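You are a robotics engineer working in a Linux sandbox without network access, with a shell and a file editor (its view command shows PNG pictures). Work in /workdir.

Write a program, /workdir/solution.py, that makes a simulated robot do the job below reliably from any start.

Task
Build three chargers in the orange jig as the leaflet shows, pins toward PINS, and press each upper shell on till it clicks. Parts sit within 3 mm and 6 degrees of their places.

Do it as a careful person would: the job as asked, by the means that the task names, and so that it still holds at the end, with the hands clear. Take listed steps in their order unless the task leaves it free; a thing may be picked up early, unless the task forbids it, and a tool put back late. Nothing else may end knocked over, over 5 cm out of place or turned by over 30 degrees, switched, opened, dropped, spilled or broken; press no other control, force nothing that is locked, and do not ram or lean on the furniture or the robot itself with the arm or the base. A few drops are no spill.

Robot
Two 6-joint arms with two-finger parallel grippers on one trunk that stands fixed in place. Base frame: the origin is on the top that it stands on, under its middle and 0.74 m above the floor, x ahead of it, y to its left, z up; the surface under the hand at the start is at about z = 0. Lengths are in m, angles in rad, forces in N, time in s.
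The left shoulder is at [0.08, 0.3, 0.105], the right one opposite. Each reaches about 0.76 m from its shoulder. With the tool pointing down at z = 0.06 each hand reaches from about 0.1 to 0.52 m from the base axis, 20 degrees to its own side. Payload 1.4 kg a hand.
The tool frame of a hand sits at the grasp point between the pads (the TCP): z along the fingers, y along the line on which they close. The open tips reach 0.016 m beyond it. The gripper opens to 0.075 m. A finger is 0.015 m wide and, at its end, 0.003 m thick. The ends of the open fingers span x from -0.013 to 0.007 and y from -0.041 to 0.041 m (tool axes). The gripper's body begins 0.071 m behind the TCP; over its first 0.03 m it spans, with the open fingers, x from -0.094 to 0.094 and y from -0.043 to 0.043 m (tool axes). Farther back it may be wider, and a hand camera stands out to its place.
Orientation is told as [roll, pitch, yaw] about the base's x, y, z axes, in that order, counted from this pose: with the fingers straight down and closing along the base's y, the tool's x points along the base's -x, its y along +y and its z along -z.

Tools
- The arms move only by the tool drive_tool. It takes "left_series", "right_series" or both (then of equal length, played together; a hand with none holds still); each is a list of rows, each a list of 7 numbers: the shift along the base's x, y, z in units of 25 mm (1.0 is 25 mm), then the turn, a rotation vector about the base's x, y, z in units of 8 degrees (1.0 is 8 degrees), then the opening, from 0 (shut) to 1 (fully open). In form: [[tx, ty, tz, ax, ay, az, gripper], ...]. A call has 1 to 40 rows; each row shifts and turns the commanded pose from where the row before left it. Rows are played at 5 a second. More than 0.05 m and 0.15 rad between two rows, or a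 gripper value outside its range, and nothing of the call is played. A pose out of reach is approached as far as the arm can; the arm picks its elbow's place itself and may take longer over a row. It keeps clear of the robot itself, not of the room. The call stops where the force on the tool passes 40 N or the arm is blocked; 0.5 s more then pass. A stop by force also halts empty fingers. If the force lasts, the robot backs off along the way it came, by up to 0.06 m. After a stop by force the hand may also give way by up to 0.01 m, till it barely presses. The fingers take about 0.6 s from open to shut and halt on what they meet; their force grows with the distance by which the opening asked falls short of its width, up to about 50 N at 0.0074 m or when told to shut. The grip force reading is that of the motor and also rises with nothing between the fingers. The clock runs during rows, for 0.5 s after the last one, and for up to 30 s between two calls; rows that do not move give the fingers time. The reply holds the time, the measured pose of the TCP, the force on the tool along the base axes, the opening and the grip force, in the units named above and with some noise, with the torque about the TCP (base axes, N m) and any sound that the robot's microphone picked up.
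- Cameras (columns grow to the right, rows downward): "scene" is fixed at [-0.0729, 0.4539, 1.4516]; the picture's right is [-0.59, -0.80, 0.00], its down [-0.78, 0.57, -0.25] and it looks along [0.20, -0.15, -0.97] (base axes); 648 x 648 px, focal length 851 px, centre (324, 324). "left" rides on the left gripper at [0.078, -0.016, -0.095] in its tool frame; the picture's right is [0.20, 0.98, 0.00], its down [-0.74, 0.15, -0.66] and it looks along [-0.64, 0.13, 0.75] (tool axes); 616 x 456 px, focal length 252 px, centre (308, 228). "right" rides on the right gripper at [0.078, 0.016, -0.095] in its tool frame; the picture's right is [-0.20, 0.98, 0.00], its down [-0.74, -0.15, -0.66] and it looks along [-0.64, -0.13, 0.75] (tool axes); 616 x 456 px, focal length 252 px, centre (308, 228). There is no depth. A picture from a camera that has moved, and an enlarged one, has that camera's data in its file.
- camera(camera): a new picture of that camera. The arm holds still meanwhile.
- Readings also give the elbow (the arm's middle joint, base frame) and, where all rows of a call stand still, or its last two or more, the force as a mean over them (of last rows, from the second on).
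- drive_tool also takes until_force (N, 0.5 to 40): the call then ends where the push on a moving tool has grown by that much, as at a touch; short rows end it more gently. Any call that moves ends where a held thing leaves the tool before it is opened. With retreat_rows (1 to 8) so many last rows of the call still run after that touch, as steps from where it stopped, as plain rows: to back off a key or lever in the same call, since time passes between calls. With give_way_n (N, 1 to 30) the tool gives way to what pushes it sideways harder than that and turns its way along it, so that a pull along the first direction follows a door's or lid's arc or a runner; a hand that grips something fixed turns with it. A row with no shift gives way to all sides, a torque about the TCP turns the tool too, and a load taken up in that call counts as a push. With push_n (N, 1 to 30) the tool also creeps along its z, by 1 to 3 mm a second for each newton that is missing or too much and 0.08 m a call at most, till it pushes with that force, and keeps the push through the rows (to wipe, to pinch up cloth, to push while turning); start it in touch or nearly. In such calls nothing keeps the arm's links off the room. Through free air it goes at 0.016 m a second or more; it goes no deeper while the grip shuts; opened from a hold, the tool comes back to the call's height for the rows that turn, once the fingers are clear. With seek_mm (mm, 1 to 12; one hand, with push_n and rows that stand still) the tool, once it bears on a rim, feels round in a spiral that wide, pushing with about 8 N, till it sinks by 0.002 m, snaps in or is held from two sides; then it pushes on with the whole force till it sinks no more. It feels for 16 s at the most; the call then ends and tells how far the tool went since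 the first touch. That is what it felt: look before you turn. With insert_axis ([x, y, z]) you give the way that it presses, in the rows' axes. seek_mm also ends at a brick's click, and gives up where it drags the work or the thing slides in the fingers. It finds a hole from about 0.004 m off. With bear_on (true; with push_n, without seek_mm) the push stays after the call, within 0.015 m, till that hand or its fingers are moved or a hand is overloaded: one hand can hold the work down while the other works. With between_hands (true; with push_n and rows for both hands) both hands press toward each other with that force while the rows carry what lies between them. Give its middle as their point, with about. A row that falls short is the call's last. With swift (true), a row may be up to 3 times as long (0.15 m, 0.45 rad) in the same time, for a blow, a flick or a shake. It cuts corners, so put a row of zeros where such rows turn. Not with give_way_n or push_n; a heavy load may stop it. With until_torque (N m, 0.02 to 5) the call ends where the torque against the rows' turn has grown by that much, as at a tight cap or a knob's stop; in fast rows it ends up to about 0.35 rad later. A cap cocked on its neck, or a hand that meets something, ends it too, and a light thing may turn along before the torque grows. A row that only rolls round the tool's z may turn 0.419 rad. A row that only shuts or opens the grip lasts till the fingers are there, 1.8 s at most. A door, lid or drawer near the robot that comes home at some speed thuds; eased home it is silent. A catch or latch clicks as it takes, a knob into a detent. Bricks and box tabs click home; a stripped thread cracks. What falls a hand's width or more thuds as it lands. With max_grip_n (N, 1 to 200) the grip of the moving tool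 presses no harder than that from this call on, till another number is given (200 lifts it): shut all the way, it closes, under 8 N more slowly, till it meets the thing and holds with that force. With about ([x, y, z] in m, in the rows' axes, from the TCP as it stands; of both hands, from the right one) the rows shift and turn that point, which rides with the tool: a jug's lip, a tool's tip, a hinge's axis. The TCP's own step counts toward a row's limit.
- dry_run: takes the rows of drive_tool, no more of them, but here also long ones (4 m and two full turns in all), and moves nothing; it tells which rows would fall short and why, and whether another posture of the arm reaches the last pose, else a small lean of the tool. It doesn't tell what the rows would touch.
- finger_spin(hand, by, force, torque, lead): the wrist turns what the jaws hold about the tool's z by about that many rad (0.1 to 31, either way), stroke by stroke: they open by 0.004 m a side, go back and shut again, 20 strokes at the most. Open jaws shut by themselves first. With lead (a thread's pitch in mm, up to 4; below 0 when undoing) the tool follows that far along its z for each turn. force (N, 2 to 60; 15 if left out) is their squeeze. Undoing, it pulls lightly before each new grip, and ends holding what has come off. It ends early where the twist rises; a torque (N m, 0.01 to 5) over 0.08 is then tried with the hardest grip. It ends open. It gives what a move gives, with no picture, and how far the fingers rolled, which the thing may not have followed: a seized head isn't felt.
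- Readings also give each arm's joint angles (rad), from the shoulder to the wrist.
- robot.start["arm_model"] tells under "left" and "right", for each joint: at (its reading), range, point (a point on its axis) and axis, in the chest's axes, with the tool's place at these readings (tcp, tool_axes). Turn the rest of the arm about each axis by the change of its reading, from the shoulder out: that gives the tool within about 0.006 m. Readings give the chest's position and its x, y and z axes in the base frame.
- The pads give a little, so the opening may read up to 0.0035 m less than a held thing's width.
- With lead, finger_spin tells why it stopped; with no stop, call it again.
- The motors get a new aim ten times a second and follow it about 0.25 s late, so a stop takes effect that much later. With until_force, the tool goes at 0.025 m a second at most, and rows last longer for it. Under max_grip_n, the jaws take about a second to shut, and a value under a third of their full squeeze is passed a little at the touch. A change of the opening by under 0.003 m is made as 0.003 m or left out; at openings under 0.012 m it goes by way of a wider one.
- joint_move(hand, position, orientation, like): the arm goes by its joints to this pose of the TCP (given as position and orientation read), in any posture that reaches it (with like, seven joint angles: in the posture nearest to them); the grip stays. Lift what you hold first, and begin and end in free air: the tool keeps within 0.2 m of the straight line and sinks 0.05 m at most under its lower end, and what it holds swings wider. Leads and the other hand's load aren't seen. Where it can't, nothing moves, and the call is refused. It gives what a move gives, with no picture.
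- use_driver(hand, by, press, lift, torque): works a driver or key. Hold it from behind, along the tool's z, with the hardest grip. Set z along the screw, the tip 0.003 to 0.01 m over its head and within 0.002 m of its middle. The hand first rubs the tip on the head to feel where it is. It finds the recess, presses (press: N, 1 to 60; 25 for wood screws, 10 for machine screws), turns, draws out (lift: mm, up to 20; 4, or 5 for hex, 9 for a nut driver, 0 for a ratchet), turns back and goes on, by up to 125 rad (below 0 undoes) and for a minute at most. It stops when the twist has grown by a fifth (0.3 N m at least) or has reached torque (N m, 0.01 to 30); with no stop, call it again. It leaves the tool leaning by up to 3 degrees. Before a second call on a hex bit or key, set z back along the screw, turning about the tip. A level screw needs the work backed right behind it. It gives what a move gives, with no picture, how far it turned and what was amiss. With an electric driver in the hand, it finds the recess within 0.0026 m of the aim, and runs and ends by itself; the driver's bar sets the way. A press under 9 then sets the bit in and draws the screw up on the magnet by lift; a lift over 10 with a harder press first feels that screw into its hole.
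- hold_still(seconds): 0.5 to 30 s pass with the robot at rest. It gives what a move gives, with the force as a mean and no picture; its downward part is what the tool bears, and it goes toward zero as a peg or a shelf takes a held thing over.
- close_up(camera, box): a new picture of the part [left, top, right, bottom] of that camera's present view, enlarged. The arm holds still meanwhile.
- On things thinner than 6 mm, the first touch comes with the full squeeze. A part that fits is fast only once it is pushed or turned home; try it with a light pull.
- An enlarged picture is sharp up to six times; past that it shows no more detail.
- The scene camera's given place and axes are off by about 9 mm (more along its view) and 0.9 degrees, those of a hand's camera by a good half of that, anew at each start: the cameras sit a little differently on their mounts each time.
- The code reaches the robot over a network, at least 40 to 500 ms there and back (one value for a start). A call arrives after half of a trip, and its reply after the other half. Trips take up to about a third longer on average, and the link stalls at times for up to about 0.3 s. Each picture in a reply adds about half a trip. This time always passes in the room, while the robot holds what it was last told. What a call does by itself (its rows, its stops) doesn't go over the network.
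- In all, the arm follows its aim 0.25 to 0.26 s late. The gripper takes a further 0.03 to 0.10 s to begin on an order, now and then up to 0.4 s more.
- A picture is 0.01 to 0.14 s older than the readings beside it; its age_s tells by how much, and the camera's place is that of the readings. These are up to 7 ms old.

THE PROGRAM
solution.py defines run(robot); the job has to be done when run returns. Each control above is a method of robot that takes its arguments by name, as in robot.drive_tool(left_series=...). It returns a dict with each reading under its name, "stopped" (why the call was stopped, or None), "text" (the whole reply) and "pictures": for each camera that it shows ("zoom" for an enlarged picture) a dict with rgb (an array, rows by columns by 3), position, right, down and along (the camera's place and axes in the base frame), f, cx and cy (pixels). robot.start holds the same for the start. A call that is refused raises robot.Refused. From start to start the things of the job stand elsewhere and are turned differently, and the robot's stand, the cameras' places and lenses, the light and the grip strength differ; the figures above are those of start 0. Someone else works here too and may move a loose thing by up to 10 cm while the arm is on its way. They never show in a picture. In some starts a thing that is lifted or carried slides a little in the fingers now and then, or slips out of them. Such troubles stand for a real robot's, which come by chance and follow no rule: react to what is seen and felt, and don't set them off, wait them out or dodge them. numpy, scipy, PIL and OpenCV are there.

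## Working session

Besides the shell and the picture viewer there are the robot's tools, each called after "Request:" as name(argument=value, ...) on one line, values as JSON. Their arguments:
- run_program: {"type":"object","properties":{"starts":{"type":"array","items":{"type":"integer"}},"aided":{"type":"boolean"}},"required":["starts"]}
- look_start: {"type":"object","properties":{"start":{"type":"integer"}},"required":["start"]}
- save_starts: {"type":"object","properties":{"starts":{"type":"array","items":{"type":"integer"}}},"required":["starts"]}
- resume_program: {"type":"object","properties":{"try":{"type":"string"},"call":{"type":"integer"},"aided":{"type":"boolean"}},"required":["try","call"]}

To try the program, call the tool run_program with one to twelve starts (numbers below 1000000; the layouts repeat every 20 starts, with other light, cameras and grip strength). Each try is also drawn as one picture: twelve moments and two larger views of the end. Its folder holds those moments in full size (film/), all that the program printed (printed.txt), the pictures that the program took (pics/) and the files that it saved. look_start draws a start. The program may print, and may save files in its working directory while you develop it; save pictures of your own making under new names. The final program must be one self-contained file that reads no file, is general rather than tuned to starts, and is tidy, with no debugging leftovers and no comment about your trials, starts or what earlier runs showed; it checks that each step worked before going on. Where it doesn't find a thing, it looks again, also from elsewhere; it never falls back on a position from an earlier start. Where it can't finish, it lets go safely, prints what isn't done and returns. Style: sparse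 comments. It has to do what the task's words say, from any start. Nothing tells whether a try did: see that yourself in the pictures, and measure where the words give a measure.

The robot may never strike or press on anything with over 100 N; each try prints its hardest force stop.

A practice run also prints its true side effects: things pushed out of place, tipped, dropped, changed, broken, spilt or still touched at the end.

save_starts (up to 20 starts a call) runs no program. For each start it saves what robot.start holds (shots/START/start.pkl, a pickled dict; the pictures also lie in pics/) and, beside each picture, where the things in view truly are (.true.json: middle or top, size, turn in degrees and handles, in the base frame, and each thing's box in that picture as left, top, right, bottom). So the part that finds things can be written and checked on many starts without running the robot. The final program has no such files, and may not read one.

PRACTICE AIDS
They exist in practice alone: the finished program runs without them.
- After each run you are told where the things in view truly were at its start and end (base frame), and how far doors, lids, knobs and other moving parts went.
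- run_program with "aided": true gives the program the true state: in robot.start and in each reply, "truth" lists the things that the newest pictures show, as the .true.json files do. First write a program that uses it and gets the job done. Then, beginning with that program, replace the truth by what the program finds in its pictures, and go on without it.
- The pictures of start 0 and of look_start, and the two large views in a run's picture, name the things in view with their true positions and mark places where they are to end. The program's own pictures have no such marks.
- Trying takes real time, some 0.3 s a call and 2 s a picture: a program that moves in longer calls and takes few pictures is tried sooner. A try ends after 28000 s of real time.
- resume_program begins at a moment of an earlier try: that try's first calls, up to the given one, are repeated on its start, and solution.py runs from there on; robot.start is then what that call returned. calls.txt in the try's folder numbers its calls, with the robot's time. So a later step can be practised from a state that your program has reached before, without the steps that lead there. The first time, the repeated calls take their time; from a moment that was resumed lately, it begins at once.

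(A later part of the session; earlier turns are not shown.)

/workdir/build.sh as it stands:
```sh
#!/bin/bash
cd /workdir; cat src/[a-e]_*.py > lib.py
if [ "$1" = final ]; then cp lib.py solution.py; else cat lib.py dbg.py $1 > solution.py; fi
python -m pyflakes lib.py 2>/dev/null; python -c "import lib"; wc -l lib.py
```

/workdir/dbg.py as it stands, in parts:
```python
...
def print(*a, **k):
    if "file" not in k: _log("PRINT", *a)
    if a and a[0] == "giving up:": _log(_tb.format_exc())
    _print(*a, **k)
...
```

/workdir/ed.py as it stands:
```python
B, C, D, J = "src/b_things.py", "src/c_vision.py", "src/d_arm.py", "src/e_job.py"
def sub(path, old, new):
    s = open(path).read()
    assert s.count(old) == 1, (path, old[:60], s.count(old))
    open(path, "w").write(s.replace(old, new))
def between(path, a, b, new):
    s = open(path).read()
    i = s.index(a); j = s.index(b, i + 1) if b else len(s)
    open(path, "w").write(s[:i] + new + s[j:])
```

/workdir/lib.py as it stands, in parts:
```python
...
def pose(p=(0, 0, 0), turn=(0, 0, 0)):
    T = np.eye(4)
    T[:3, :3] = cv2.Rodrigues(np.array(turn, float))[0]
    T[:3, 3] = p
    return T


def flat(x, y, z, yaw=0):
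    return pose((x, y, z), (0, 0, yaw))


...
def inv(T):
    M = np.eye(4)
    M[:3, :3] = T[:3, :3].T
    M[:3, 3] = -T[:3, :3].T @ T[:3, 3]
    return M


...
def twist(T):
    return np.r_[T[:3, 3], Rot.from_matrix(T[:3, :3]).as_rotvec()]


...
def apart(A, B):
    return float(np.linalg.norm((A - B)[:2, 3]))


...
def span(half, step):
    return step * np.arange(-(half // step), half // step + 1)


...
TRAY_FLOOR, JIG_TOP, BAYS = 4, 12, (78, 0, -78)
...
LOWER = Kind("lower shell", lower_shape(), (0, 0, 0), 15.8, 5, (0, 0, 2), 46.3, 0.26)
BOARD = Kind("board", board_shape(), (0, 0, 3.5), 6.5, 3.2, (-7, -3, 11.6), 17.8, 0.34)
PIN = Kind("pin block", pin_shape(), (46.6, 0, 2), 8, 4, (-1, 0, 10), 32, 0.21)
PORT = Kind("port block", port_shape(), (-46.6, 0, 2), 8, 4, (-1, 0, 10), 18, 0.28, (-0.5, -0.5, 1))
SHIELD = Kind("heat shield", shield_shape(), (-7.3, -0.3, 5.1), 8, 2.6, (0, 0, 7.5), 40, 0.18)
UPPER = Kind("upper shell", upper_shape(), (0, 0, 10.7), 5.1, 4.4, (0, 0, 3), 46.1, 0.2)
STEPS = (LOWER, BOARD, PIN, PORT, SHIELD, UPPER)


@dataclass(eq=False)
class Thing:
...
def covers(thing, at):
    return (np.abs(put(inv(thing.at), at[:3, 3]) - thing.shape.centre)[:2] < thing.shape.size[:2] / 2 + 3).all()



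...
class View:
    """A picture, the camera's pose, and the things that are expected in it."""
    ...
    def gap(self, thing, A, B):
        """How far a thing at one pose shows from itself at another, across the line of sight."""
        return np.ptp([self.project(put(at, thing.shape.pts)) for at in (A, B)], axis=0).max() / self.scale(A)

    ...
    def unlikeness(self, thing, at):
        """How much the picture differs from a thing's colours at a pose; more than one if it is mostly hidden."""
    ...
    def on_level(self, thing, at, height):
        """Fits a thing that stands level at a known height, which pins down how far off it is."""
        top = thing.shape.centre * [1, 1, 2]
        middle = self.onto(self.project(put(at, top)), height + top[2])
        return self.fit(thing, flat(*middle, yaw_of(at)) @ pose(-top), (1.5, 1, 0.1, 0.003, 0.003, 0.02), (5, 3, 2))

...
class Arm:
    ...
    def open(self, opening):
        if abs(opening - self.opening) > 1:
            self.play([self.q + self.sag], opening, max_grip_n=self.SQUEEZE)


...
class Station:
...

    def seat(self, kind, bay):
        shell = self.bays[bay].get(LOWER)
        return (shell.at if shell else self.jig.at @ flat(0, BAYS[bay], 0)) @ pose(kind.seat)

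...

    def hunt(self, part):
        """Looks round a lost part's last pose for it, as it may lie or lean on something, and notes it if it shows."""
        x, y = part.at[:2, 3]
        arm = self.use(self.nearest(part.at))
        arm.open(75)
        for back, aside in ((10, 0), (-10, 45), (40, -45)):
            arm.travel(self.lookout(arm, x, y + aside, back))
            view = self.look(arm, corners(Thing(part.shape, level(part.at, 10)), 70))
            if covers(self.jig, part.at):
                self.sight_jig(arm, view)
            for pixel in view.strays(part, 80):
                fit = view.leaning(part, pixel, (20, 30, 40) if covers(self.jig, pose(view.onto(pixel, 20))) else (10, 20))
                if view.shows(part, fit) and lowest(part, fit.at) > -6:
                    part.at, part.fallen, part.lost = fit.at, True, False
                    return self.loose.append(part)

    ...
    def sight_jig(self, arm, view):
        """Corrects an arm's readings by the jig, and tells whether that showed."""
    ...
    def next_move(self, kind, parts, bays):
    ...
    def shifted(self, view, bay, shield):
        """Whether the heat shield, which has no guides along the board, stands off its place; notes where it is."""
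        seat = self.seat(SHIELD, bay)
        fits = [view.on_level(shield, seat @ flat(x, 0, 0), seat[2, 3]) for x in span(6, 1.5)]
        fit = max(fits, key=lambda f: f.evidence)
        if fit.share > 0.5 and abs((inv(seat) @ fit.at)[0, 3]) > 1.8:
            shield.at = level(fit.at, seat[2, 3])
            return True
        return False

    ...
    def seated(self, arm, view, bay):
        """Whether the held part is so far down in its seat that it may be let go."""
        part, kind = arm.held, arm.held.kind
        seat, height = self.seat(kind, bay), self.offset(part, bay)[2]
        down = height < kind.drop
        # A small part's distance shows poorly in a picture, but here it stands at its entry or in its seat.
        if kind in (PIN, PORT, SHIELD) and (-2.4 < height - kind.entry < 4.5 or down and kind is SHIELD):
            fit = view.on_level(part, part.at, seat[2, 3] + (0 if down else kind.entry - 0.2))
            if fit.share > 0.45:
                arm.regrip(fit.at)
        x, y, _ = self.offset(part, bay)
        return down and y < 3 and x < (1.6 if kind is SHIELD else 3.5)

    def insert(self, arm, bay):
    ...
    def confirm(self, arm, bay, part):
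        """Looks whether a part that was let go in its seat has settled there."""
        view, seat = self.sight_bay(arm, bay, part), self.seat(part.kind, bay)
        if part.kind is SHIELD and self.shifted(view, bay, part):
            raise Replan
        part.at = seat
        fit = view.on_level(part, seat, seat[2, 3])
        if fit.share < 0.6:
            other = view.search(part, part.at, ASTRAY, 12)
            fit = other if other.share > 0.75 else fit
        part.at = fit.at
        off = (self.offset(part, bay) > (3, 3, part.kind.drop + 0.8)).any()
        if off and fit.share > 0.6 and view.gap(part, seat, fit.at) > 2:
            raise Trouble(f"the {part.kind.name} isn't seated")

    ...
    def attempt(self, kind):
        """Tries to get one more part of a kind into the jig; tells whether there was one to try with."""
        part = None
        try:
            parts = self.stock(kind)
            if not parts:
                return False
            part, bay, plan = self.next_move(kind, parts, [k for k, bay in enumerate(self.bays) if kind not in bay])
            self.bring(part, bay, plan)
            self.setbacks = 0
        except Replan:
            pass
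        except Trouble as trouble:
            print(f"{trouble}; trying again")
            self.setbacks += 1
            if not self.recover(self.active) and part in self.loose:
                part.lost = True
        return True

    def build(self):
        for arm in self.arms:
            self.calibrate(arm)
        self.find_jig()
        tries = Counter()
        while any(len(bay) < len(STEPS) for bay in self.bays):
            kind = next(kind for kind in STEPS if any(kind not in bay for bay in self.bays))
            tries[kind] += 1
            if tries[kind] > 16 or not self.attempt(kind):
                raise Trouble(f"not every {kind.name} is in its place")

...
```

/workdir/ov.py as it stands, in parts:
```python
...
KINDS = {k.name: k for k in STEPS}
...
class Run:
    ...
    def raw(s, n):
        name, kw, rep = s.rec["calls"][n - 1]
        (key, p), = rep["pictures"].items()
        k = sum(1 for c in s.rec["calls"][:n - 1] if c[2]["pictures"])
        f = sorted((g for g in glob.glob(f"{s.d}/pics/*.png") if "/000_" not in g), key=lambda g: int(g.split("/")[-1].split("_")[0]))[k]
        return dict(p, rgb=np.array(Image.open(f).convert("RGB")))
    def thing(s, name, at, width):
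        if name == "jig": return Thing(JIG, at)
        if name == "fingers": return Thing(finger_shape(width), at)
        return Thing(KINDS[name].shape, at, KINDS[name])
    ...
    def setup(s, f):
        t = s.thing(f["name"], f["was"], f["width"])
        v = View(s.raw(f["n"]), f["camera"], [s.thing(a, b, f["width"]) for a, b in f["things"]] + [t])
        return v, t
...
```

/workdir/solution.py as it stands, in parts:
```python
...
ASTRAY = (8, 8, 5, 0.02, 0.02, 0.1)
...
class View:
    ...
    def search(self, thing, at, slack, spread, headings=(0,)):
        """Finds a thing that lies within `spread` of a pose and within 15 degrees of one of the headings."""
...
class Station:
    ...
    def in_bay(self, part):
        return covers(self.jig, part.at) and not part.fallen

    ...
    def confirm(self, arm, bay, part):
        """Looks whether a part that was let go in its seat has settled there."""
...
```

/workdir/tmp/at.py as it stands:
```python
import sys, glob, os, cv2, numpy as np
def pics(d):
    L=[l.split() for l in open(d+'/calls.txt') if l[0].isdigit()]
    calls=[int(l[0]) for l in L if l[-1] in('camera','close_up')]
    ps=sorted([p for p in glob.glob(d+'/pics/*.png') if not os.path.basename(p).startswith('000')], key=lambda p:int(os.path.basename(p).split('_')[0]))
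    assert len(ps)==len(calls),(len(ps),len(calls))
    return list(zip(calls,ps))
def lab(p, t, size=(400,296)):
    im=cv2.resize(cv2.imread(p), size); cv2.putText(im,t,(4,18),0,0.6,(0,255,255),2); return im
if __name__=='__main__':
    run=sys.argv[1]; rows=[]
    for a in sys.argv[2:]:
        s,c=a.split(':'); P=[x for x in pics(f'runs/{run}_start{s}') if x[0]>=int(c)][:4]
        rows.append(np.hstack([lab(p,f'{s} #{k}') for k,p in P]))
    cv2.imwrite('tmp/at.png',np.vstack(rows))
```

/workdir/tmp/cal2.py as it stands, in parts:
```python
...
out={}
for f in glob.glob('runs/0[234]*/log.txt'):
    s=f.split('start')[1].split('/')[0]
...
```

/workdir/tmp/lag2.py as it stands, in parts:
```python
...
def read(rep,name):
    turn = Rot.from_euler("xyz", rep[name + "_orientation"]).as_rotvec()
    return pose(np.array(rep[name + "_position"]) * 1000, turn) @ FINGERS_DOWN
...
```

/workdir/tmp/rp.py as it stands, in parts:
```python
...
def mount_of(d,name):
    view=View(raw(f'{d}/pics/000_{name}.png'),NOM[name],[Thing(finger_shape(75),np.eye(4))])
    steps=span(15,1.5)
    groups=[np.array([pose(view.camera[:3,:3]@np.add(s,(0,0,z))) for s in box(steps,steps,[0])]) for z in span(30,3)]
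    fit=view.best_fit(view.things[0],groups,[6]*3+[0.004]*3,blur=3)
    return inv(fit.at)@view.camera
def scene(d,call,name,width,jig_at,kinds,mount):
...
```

```bash
cd /workdir; PYTHONPATH=.:$PYTHONPATH python - <<'E'
from ed import *
sub(B,'''STEPS = (LOWER, BOARD, PIN, PORT, SHIELD, UPPER)
''','''STEPS = (LOWER, BOARD, PIN, PORT, SHIELD, UPPER)
SMALL = (PIN, PORT, SHIELD)   # their distance shows poorly in a picture
''')
sub(J,'''    def seat(self, kind, bay):
''','''    def vacant(self, kind):
        return [k for k, bay in enumerate(self.bays) if kind not in bay]

    def seat(self, kind, bay):
''')
sub(J,'''    def hunt(self, part):
''','''    def on_seat(self, view, part, bay):
        """The best fit of a part that stands level on or near its seat."""
        seat = self.seat(part.kind, bay)
        fits = [view.on_level(part, seat @ flat(x, 0, 0), seat[2, 3]) for x in span(6, 1.5)]
        return max(fits, key=lambda fit: fit.evidence)

    def hunt(self, part):
''')
sub(J,'''            if covers(self.jig, part.at):
                self.sight_jig(arm, view)
            for pixel''','''            if covers(self.jig, part.at) and self.sight_jig(arm, view) and part.kind in SMALL:
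                for bay in self.vacant(part.kind):
                    fit = self.on_seat(view, part, bay)
                    if fit.share > 0.6 and fit.count >= 20 and view.unlikeness(part, fit.at) < part.kind.unlike:
                        part.at, part.fallen, part.lost = fit.at, False, False
                        return self.loose.append(part)
            for pixel''')
sub(J,'''        seat = self.seat(SHIELD, bay)
        fits = [view.on_level(shield, seat @ flat(x, 0, 0), seat[2, 3]) for x in span(6, 1.5)]
        fit = max(fits, key=lambda f: f.evidence)
''','''        seat, fit = self.seat(SHIELD, bay), self.on_seat(view, shield, bay)
''')
sub(J,'''        # A small part's distance shows poorly in a picture, but here it stands at its entry or in its seat.
        if kind in (PIN, PORT, SHIELD) and''','''        # A small part that stands at its entry or in its seat is at a known height.
        if kind in SMALL and''')
sub(J,'''            fit = other if other.share > 0.75 else fit
        part.at = fit.at
''','''            if other.share > 0.75 and (part.kind not in SMALL or view.gap(part, fit.at, other.at) > 2):
                fit = other
        part.at = fit.at
''')
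sub(J,'''self.next_move(kind, parts, [k for k, bay in enumerate(self.bays) if kind not in bay])''','''self.next_move(kind, parts, self.vacant(kind))''')
sub(J,'''        while any(len(bay) < len(STEPS) for bay in self.bays):
            kind = next(kind for kind in STEPS if any(kind not in bay for bay in self.bays))
''','''        while any(map(self.vacant, STEPS)):
            kind = next(filter(self.vacant, STEPS))
''')
E
./build.sh final
cat > tmp/fp.py <<'E'
import sys, glob, pickle
sys.path.insert(0,'.')
from lib import *
import ov
K=np.array([1,1,1,57,57,57])
def on_seat(view,part,seat):
    return max([view.on_level(part, seat @ flat(x, 0, 0), seat[2, 3]) for x in span(6, 1.5)],key=lambda f:f.evidence)
if sys.argv[1]=='hunts':
  for d in sorted(glob.glob('runs/0[23]*_start*')):
    try:
        if 'HUNT' not in open(d+'/log.txt').read(): continue
        r=ov.Run(d)
    except Exception: continue
    for h in r.rec.get('hunts',[]):
        kind=ov.KINDS[h['name']]
        if kind not in SMALL: continue
        things=[r.thing(a,b,h['width']) for a,b in h['things']]
        jig=things[1]
        if not covers(jig,h['was']): continue
        view=View(r.raw(h['n']),h['camera'],things); part=Thing(kind.shape,h['was'],kind)
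        for b in BAYS:
            c=jig.at@flat(0,b,0)
            sh=[t for t in things if t.kind is LOWER and apart(t.at,c)<10]
            seat=(sh[0].at if sh else c)@pose(kind.seat)
            if any(t.kind is kind and apart(t.at,seat)<10 for t in things): continue
            f=on_seat(view,part,seat); u=view.unlikeness(part,f.at)
            print(d[5:],h['n'],kind.name,b,round(f.share,2),f.count,round(u,2),twist(inv(seat)@f.at)[:2].round(1),'was',twist(inv(seat)@h['was'])[:3].round(0),'HIT' if f.share>0.6 and f.count>=20 and u<kind.unlike else '')
else:
  res={k:[] for k in SMALL}
  for d in sorted(glob.glob('runs/036_start*'))[:8]:
    r=ov.Run(d); last=-99
    for f in r.rec['fits']:
        if f['name']!='jig' or f['how']!='fit' or f['n']<last+22 or f['share']<0.7: continue
        last=f['n']
        view,jig=r.setup(f)
        view.camera=jig.at@inv(f['at'])@view.camera
        for kind in SMALL:
            for b in BAYS:
                c=jig.at@flat(0,b,0)
                if not any(t.kind is BOARD and apart(t.at,c)<5 for t in view.things): continue
                seat=c@pose(kind.seat)
                if any(t.kind in (kind,UPPER) and apart(t.at,seat)<50 for t in view.things): continue
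                part=Thing(kind.shape,seat,kind)
                g=on_seat(view,part,seat)
                if g.count>=20: res[kind].append((g.share,view.unlikeness(part,g.at)))
  for k,v in res.items():
    v=np.array(v); print(k.name,len(v),'max share',np.sort(v[:,0])[-3:].round(2),'min unlike',np.sort(v[:,1])[:3].round(2),'hits',((v[:,0]>0.6)&(v[:,1]<k.unlike)).sum())
E
(timeout 250 python tmp/fp.py hunts > tmp/fp1.txt 2>&1 &) ; timeout 250 python tmp/fp.py empty; cat tmp/fp1.txt
```

```text
1456 lib.py
pin block 64 max share [0.57 0.57 0.59] min unlike [0.26 0.27 0.27] hits 0
port block 73 max share [0.83 0.84 0.86] min unlike [0.22 0.23 0.23] hits 18
heat shield 196 max share [0.74 0.76 0.77] min unlike [0.24 0.25 0.26] hits 0
026_start40 360 pin block 0 0.3 106 0.22 [-7.5 -0.7] was [ 3. -5. 37.] 
026_start40 360 pin block -78 0.35 112 0.25 [-5.8 -0.2] was [ 2. 73. 37.] 
026_start40 362 pin block 0 0.28 92 0.24 [-7.   1.2] was [ 3. -5. 37.] 
026_start40 362 pin block -78 0.39 99 0.29 [-7.  -0.3] was [ 2. 73. 37.] 
026_start40 364 pin block 0 0.27 101 0.38 [ 4. -1.] was [ 3. -5. 37.] 
026_start40 364 pin block -78 0.33 88 0.24 [-7.4  0.3] was [ 2. 73. 37.] 
026_start40 429 port block 78 0.37 44 0.3 [-3.5 -1.6] was [  2. -77.  32.] 
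026_start40 429 port block 0 0.51 36 0.31 [4.7 0.1] was [ 2.  2. 32.] 
026_start40 429 port block -78 0.51 34 0.34 [4.7 1.7] was [ 2. 79. 32.] 
026_start41 443 pin block 0 0.74 104 0.1 [-0.8  0.3] was [-0. -1. 22.] HIT
026_start41 443 pin block -78 0.4 99 0.26 [-6.9  0.1] was [ 0. 78. 22.] 
026_start41 445 pin block 0 0.78 100 0.15 [-0.7  0.3] was [-0. -1. 22.] HIT
026_start41 445 pin block -78 0.35 113 0.34 [-1.8  0.1] was [ 0. 78. 22.] 
026_start41 447 pin block 0 0.75 101 0.11 [-0.8  0.3] was [-0. -1. 22.] HIT
026_start41 447 pin block -78 0.29 106 0.25 [-5.7  0.5] was [ 0. 78. 22.] 
026_start41 555 port block 78 0 0 2 [-6.  0.] was [  57. -132.   37.] 
026_start41 555 port block -78 0.75 40 0.34 [-2.   1.5] was [56. 24. 37.] 
026_start41 572 port block 78 0 0 2 [-6.  0.] was [  57. -114.   13.] 
026_start41 572 port block -78 0.51 42 0.35 [-1.9  0.8] was [56. 42. 13.] 
026_start41 793 heat shield 0 0.55 51 0.11 [-0.4  0.7] was [-0.  0. 21.] 
026_start41 793 heat shield -78 0.34 51 0.35 [1.  0.5] was [-0. 78. 21.] 
026_start41 810 heat shield 0 0.56 45 0.14 [-0.4  0.6] was [-13.  -1.  22.] 
026_start41 810 heat shield -78 0.41 41 0.37 [-2.8  0.9] was [-13.  77.  22.] 
026_start41 812 heat shield 0 0.56 36 0.11 [-0.3 -0.6] was [-13.  -1.  22.] 
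026_start41 812 heat shield -78 0.35 41 0.39 [ 1.2 -0.8] was [-13.  77.  22.] 
026_start41 814 heat shield 0 0.55 35 0.12 [-0.6 -1.4] was [-13.  -1.  22.] 
026_start41 814 heat shield -78 0.64 36 0.33 [-0.1  2. ] was [-13.  77.  22.] 
026_start42 558 port block 78 0.59 35 0.24 [-2.8 -0.2] was [19. 12. 38.] 
026_start42 1296 heat shield 0 0.59 51 0.28 [ 2.7 -0.8] was [ 28. -34.  36.] 
026_start42 1296 heat shield -78 0.49 48 0.32 [2.2 1.4] was [28. 44. 36.] 
026_start42 1298 heat shield 0 0.61 60 0.29 [-4.9  0.4] was [ 28. -34.  36.] 
026_start42 1298 heat shield -78 0.32 56 0.35 [2.4 1.3] was [28. 44. 36.] 
026_start42 1300 heat shield 0 0.52 48 0.29 [2.5 0. ] was [ 28. -34.  36.] 
026_start42 1300 heat shield -78 0.53 45 0.28 [1.2 0.2] was [28. 44. 36.] 
026_start43 1853 heat shield 78 0.12 39 0.16 [ 6.3 -1.9] was [ 6. -2. 39.] 
026_start43 1853 heat shield 0 0.33 50 0.38 [-6.2  0.8] was [ 6. 76. 39.] 
026_start43 1853 heat shield -78 0 0 2 [-6. -0.] was [  6. 154.  39.] 
026_start43 1874 heat shield 78 0.19 46 0.21 [-0.7 -1.5] was [ 17. -51.  -6.] 
026_start43 1874 heat shield 0 0.46 49 0.35 [-4.9  1.4] was [17. 27. -6.] 
026_start43 1874 heat shield -78 0.47 34 0.41 [ 0.3 -1.9] was [ 17. 105.  -6.] 
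026_start43 1876 heat shield 78 0.13 36 0.16 [ 5.7 -0.6] was [ 17. -51.  -6.] 
026_start43 1876 heat shield 0 0.32 42 0.37 [4.2 0.2] was [17. 27. -6.] 
026_start43 1876 heat shield -78 0.28 42 0.49 [-3.1  0.5] was [ 17. 105.  -6.] 
026_start43 1900 heat shield 78 0.19 45 0.21 [-5.1 -1. ] was [ 13. -49.  -7.] 
026_start43 1900 heat shield 0 0.47 45 0.31 [-0.2  1.4] was [13. 29. -7.] 
026_start43 1900 heat shield -78 0.52 33 0.44 [-4.7 -1.8] was [ 13. 107.  -7.] 
026_start44 316 pin block 78 0.25 48 0.64 [ 5.1 -0.5] was [  17. -192.   42.] 
026_start44 316 pin block 0 0.35 31 0.32 [-1.6 -2.9] was [  16. -114.   42.] 
026_start44 316 pin block -78 0.19 88 0.38 [-2.7  0.4] was [ 17. -36.  42.] 
026_start44 318 pin block 78 0 0 2 [-6.  0.] was [  17. -192.   42.] 
026_start44 318 pin block 0 0.5 31 2 [-4.5  1.6] was [  16. -114.   42.] 
026_start44 318 pin block -78 0.21 87 0.3 [-7.  -1.3] was [ 17. -36.  42.] 
026_start44 763 port block 78 0.51 43 0.32 [-2.3 -0.5] was [  4. -78.  29.] 
026_start44 763 port block 0 0.53 33 0.34 [-2.7  0.5] was [ 4.  1. 29.] 
026_start44 763 port block -78 0.17 14 2 [-2.1 -2. ] was [ 4. 79. 29.] 
026_start44 765 port block 78 0.67 36 0.31 [-1.7  0. ] was [  4. -78.  29.] 
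026_start44 765 port block 0 0.49 34 0.36 [-2.   1.4] was [ 4.  1. 29.] 
026_start44 765 port block -78 0.27 41 0.49 [ 7.8 -1.9] was [ 4. 79. 29.] 
026_start44 767 port block 78 0.41 44 0.41 [ 5.8 -0.7] was [  4. -78.  29.] 
026_start44 767 port block 0 0.46 33 0.36 [5.4 0.8] was [ 4.  1. 29.] 
026_start44 767 port block -78 0.31 40 0.46 [-5.2 -0.3] was [ 4. 79. 29.] 
026_start44 1053 heat shield 78 0.5 37 0.31 [-6.6 -0.2] was [-13.  -9.  43.] 
026_start44 1055 heat shield 78 0.55 38 0.33 [-6.2  1.3] was [-13.  -9.  43.] 
026_start44 1057 heat shield 78 0.54 29 0.3 [ 4.6 -0.9] was [-13.  -9.  43.] 
026_start53 464 port block -78 0.61 34 0.32 [-2.1 -2.1] was [ 9.  7. 37.] 
026_start53 533 port block -78 0.76 38 0.32 [-2.2 -1.8] was [55. 17. 14.] 
026_start53 545 port block -78 0.77 37 0.31 [-2.3 -1.6] was [43. 18. -5.] 
026_start53 557 port block -78 0.74 36 0.31 [ 0.3 -1.4] was [31. 15. 18.] 
026_start55 403 pin block -78 0.33 91 0.26 [-2.2 -1.4] was [ -3. -36.  31.] 
026_start55 405 pin block -78 0.37 111 0.25 [-3.1  0.4] was [ -3. -36.  31.] 
026_start55 407 pin block -78 0.26 93 0.23 [-6.3 -1. ] was [ -3. -36.  31.] 
026_start55 487 port block 78 0.52 35 0.23 [-2.1 -0.5] was [19. 14. 36.] 
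026_start55 489 port block 78 0.73 41 0.26 [-2.7  1.3] was [19. 14. 36.] HIT
026_start55 491 port block 78 0.38 34 0.35 [ 4.8 -1.4] was [19. 14. 36.] 
026_start56 287 pin block 78 0.32 87 0.3 [-6.7  0.6] was [ 13. -30.  38.] 
026_start56 287 pin block -78 0.51 17 2 [-3.2 -0.2] was [ 14. 125.  38.] 
026_start56 289 pin block 78 0.36 93 0.26 [-5.1 -0.7] was [ 13. -30.  38.] 
026_start56 289 pin block -78 0.23 76 0.46 [-4.5 -0.4] was [ 14. 125.  38.] 
026_start56 291 pin block 78 0.28 116 0.43 [5.3 0.9] was [ 13. -30.  38.] 
026_start56 291 pin block -78 0 0 2 [-6.  0.] was [ 14. 125.  38.] 
026_start56 361 port block 78 0.84 36 0.24 [-2.9 -1.2] was [12.  9. 40.] HIT
026_start56 361 port block 0 0.4 44 0.32 [6.  0.6] was [13. 87. 40.] 
026_start56 361 port block -78 0 0 2 [-6. -0.] was [ 12. 164.  40.] 
026_start56 1218 heat shield 78 0.51 47 0.37 [4.8 0.2] was [ 23. -21.  36.] 
026_start56 1218 heat shield -78 0 0 2 [-6. -0.] was [ 23. 135.  36.] 
026_start56 1220 heat shield 78 0.64 43 0.31 [-8.   0.5] was [ 23. -21.  36.] 
026_start56 1220 heat shield -78 0 0 2 [-6. -0.] was [ 23. 135.  36.] 
026_start56 1222 heat shield 78 0.55 57 0.37 [ 0.9 -1.2] was [ 23. -21.  36.] 
026_start56 1222 heat shield -78 0 0 2 [-6. -0.] was [ 23. 135.  36.] 
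026_start56 1295 heat shield 78 0 0 2 [-6. -0.] was [  -4. -156.    1.] 
026_start56 1295 heat shield -78 0.63 27 0.15 [-0.5  0. ] was [-4. -0.  1.] HIT
026_start56 1297 heat shield 78 0 0 2 [-6. -0.] was [  -4. -156.    1.] 
026_start56 1297 heat shield -78 0.65 39 0.15 [-0.6  0.6] was [-4. -0.  1.] HIT
026_start56 1299 heat shield 78 0 0 2 [-6. -0.] was [  -4. -156.    1.] 
026_start56 1299 heat shield -78 0.69 26 0.14 [-1.1 -0.8] was [-4. -0.  1.] HIT
026_start58 423 pin block 78 0.33 79 0.25 [-6.7  1.4] was [  8. -19.  40.] 
026_start58 653 port block 0 0.27 32 0.26 [1.8 1.8] was [-0.  4. 18.] 
026_start58 653 port block -78 0.31 34 0.39 [-1.8 -0.5] was [ 0. 82. 18.] 
026_start58 655 port block 0 0.37 32 0.28 [4.1 0.9] was [-0.  4. 18.] 
026_start58 655 port block -78 0 0 2 [-6. -0.] was [ 0. 82. 18.] 
026_start58 739 port block 0 0.36 34 0.24 [1.3 1.5] was [-3. -2. 20.] 
026_start58 739 port block -78 0.34 34 0.43 [-6.4  0.5] was [-2. 76. 20.] 
026_start58 741 port block 0 0.31 32 0.29 [ 4.7 -1.3] was [-3. -2. 20.] 
026_start58 741 port block -78 0 0 2 [-6. -0.] was [-2. 76. 20.] 
026_start58 752 port block 0 0.28 33 0.29 [ 4.7 -1.9] was [ 3.  8. 21.] 
026_start58 752 port block -78 0.38 22 0.41 [-3.  -0.3] was [ 3. 86. 21.] 
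026_start58 754 port block 0 0.28 37 0.29 [ 5.  -1.2] was [ 3.  8. 21.] 
026_start58 754 port block -78 0 0 2 [-1.5 -0. ] was [ 3. 86. 21.] 
026_start58 756 port block 0 0.28 35 0.23 [ 0.8 -1.4] was [ 3.  8. 21.] 
026_start58 756 port block -78 0.28 32 0.38 [-2.3  0.4] was [ 3. 86. 21.] 
026_start58 783 port block 0 0.24 30 0.27 [3.7 0.7] was [-5. 16. 31.] 
026_start58 783 port block -78 0.29 35 0.42 [ 6.7 -0.5] was [-5. 94. 31.] 
026_start58 907 heat shield 78 0.62 14 0.37 [ 0.5 -1.3] was [ 22. -98.  41.] 
026_start58 907 heat shield 0 0.55 35 0.39 [-6.1 -2.5] was [ 22. -20.  41.] 
026_start58 909 heat shield 78 0.61 13 0.43 [-6.   1.1] was [ 22. -98.  41.] 
026_start58 909 heat shield 0 0.54 35 0.33 [ 2.  -1.6] was [ 22. -20.  41.] 
026_start58 911 heat shield 78 0.49 12 2 [ 5.6 -0.4] was [ 22. -98.  41.] 
026_start58 911 heat shield 0 0.39 19 0.42 [ 7.3 -1.2] was [ 22. -20.  41.] 
027_start64 537 heat shield 78 0 0 2 [-6.  0.] was [  -2. -155.    3.] 
027_start64 537 heat shield 0 0.41 21 0.39 [-0.4 -1.9] was [ -2. -78.   3.] 
027_start64 537 heat shield -78 0.63 30 0.16 [0.1 0.4] was [-2.  1.  3.] HIT
027_start64 539 heat shield 78 0.97 10 0.33 [-5.8  2. ] was [  -2. -155.    3.] 
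027_start64 539 heat shield 0 0.55 28 0.43 [-4.7 -3.5] was [ -2. -78.   3.] 
027_start64 539 heat shield -78 0.59 32 0.13 [0.1 0.3] was [-2.  1.  3.] 
```

```bash
cd /workdir; PYTHONPATH=.:$PYTHONPATH python - <<'E'
from ed import *
sub(J,'''            if covers(self.jig, part.at) and self.sight_jig(arm, view) and part.kind in SMALL:
''','''            # Grey parts hardly stand out in a bay, so their empty seats are checked one by one.
            if covers(self.jig, part.at) and self.sight_jig(arm, view) and part.kind in (PIN, SHIELD):
''')
sub(J,"if fit.share > 0.6 and fit.count >= 20 and view.unlikeness(part, fit.at) < part.kind.unlike:","if fit.share > 0.5 and fit.count >= 20 and view.unlikeness(part, fit.at) < part.kind.unlike:")
E
./build.sh final; diff solution_final_042.py solution.py; grep -n "def covers" -A6 src/*.py
cat > tmp/rp3.py <<'E'
from rp import *
import types
d='runs/042_start205'; m=mount_of(d,'right'); J=flat(300,-50,12)
st=Station.__new__(Station)
view,st.jig,st.bays=scene(d,561,'right',47,J,[STEPS[:5],STEPS[:5],STEPS[:4]],m)
seat=st.seat(SHIELD,2); part=Thing(SHIELD.shape,seat,SHIELD); view.things.append(part)
f=view.on_level(part,seat,seat[2,3]); o=view.search(part,seat,ASTRAY,12); print('gap',view.gap(part,f.at,o.at))
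st.sight_bay=lambda *a:view
st.confirm(None,2,part); print('confirmed',twist(inv(seat)@part.at)*K)
for call in (567,569,571):
    view,st.jig,st.bays=scene(d,call,'right',75,J,[STEPS[:5],STEPS[:5],STEPS[:4]],m)
    st.loose=[]; part=Thing(SHIELD.shape,seat@flat(-1,2,4),SHIELD,lost=True)
    arm=types.SimpleNamespace(open=lambda o:0,travel=lambda g:0)
    st.use=lambda a:arm; st.nearest=lambda a:arm; st.lookout=lambda *a:0; st.look=lambda *a:view; st.sight_jig=lambda *a:True
    st.hunt(part); print(len(st.loose),part.fallen,part.lost,st.in_bay(part),twist(inv(seat)@part.at)*K)
E
python tmp/rp3.py
```

```text
1457 lib.py
254a255
> SMALL = (PIN, PORT, SHIELD)   # their distance shows poorly in a picture
936a938,940
>     def vacant(self, kind):
>         return [k for k, bay in enumerate(self.bays) if kind not in bay]
> 
1046a1051,1056
>     def on_seat(self, view, part, bay):
>         """The best fit of a part that stands level on or near its seat."""
>         seat = self.seat(part.kind, bay)
>         fits = [view.on_level(part, seat @ flat(x, 0, 0), seat[2, 3]) for x in span(6, 1.5)]
>         return max(fits, key=lambda fit: fit.evidence)
> 
1055,1056c1065,1071
<             if covers(self.jig, part.at):
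<                 self.sight_jig(arm, view)
---
>             # Grey parts hardly stand out in a bay, so their empty seats are checked one by one.
>             if covers(self.jig, part.at) and self.sight_jig(arm, view) and part.kind in (PIN, SHIELD):
>                 for bay in self.vacant(part.kind):
>                     fit = self.on_seat(view, part, bay)
>                     if fit.share > 0.5 and fit.count >= 20 and view.unlikeness(part, fit.at) < part.kind.unlike:
>                         part.at, part.fallen, part.lost = fit.at, False, False
>                         return self.loose.append(part)
1294,1296c1309
<         seat = self.seat(SHIELD, bay)
<         fits = [view.on_level(shield, seat @ flat(x, 0, 0), seat[2, 3]) for x in span(6, 1.5)]
<         fit = max(fits, key=lambda f: f.evidence)
---
>         seat, fit = self.seat(SHIELD, bay), self.on_seat(view, shield, bay)
1311,1312c1324,1325
<         # A small part's distance shows poorly in a picture, but here it stands at its entry or in its seat.
<         if kind in (PIN, PORT, SHIELD) and (-2.4 < height - kind.entry < 4.5 or down and kind is SHIELD):
---
>         # A small part that stands at its entry or in its seat is at a known height.
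>         if kind in SMALL and (-2.4 < height - kind.entry < 4.5 or down and kind is SHIELD):
1351c1364,1365
<             fit = other if other.share > 0.75 else fit
---
>             if other.share > 0.75 and (part.kind not in SMALL or view.gap(part, fit.at, other.at) > 2):
>                 fit = other
1402c1416
<             part, bay, plan = self.next_move(kind, parts, [k for k, bay in enumerate(self.bays) if kind not in bay])
---
>             part, bay, plan = self.next_move(kind, parts, self.vacant(kind))
1419,1420c1433,1434
<         while any(len(bay) < len(STEPS) for bay in self.bays):
<             kind = next(kind for kind in STEPS if any(kind not in bay for bay in self.bays))
---
>         while any(map(self.vacant, STEPS)):
>             kind = next(filter(self.vacant, STEPS))
src/b_things.py:138:def covers(thing, at):
src/b_things.py-139-    return (np.abs(put(inv(thing.at), at[:3, 3]) - thing.shape.centre)[:2] < thing.shape.size[:2] / 2 + 3).all()
src/b_things.py-140-
src/b_things.py-141-
src/b_things.py-142-
jig 561 0.82 277
gap 1.4451630984715458
confirmed [ 1.4   0.68  0.03  0.02 -0.08 -0.63]
jig 567 0.92 284
1 False False True [ 1.45  1.14  0.02  0.01 -0.02 -0.01]
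jig 569 0.91 204
1 False False True [ 1.61 -0.71  0.    0.02 -0.01 -1.24]
jig 571 0.94 412
1 False False True [ 1.22  1.29  0.02 -0.02 -0.07  0.13]
```

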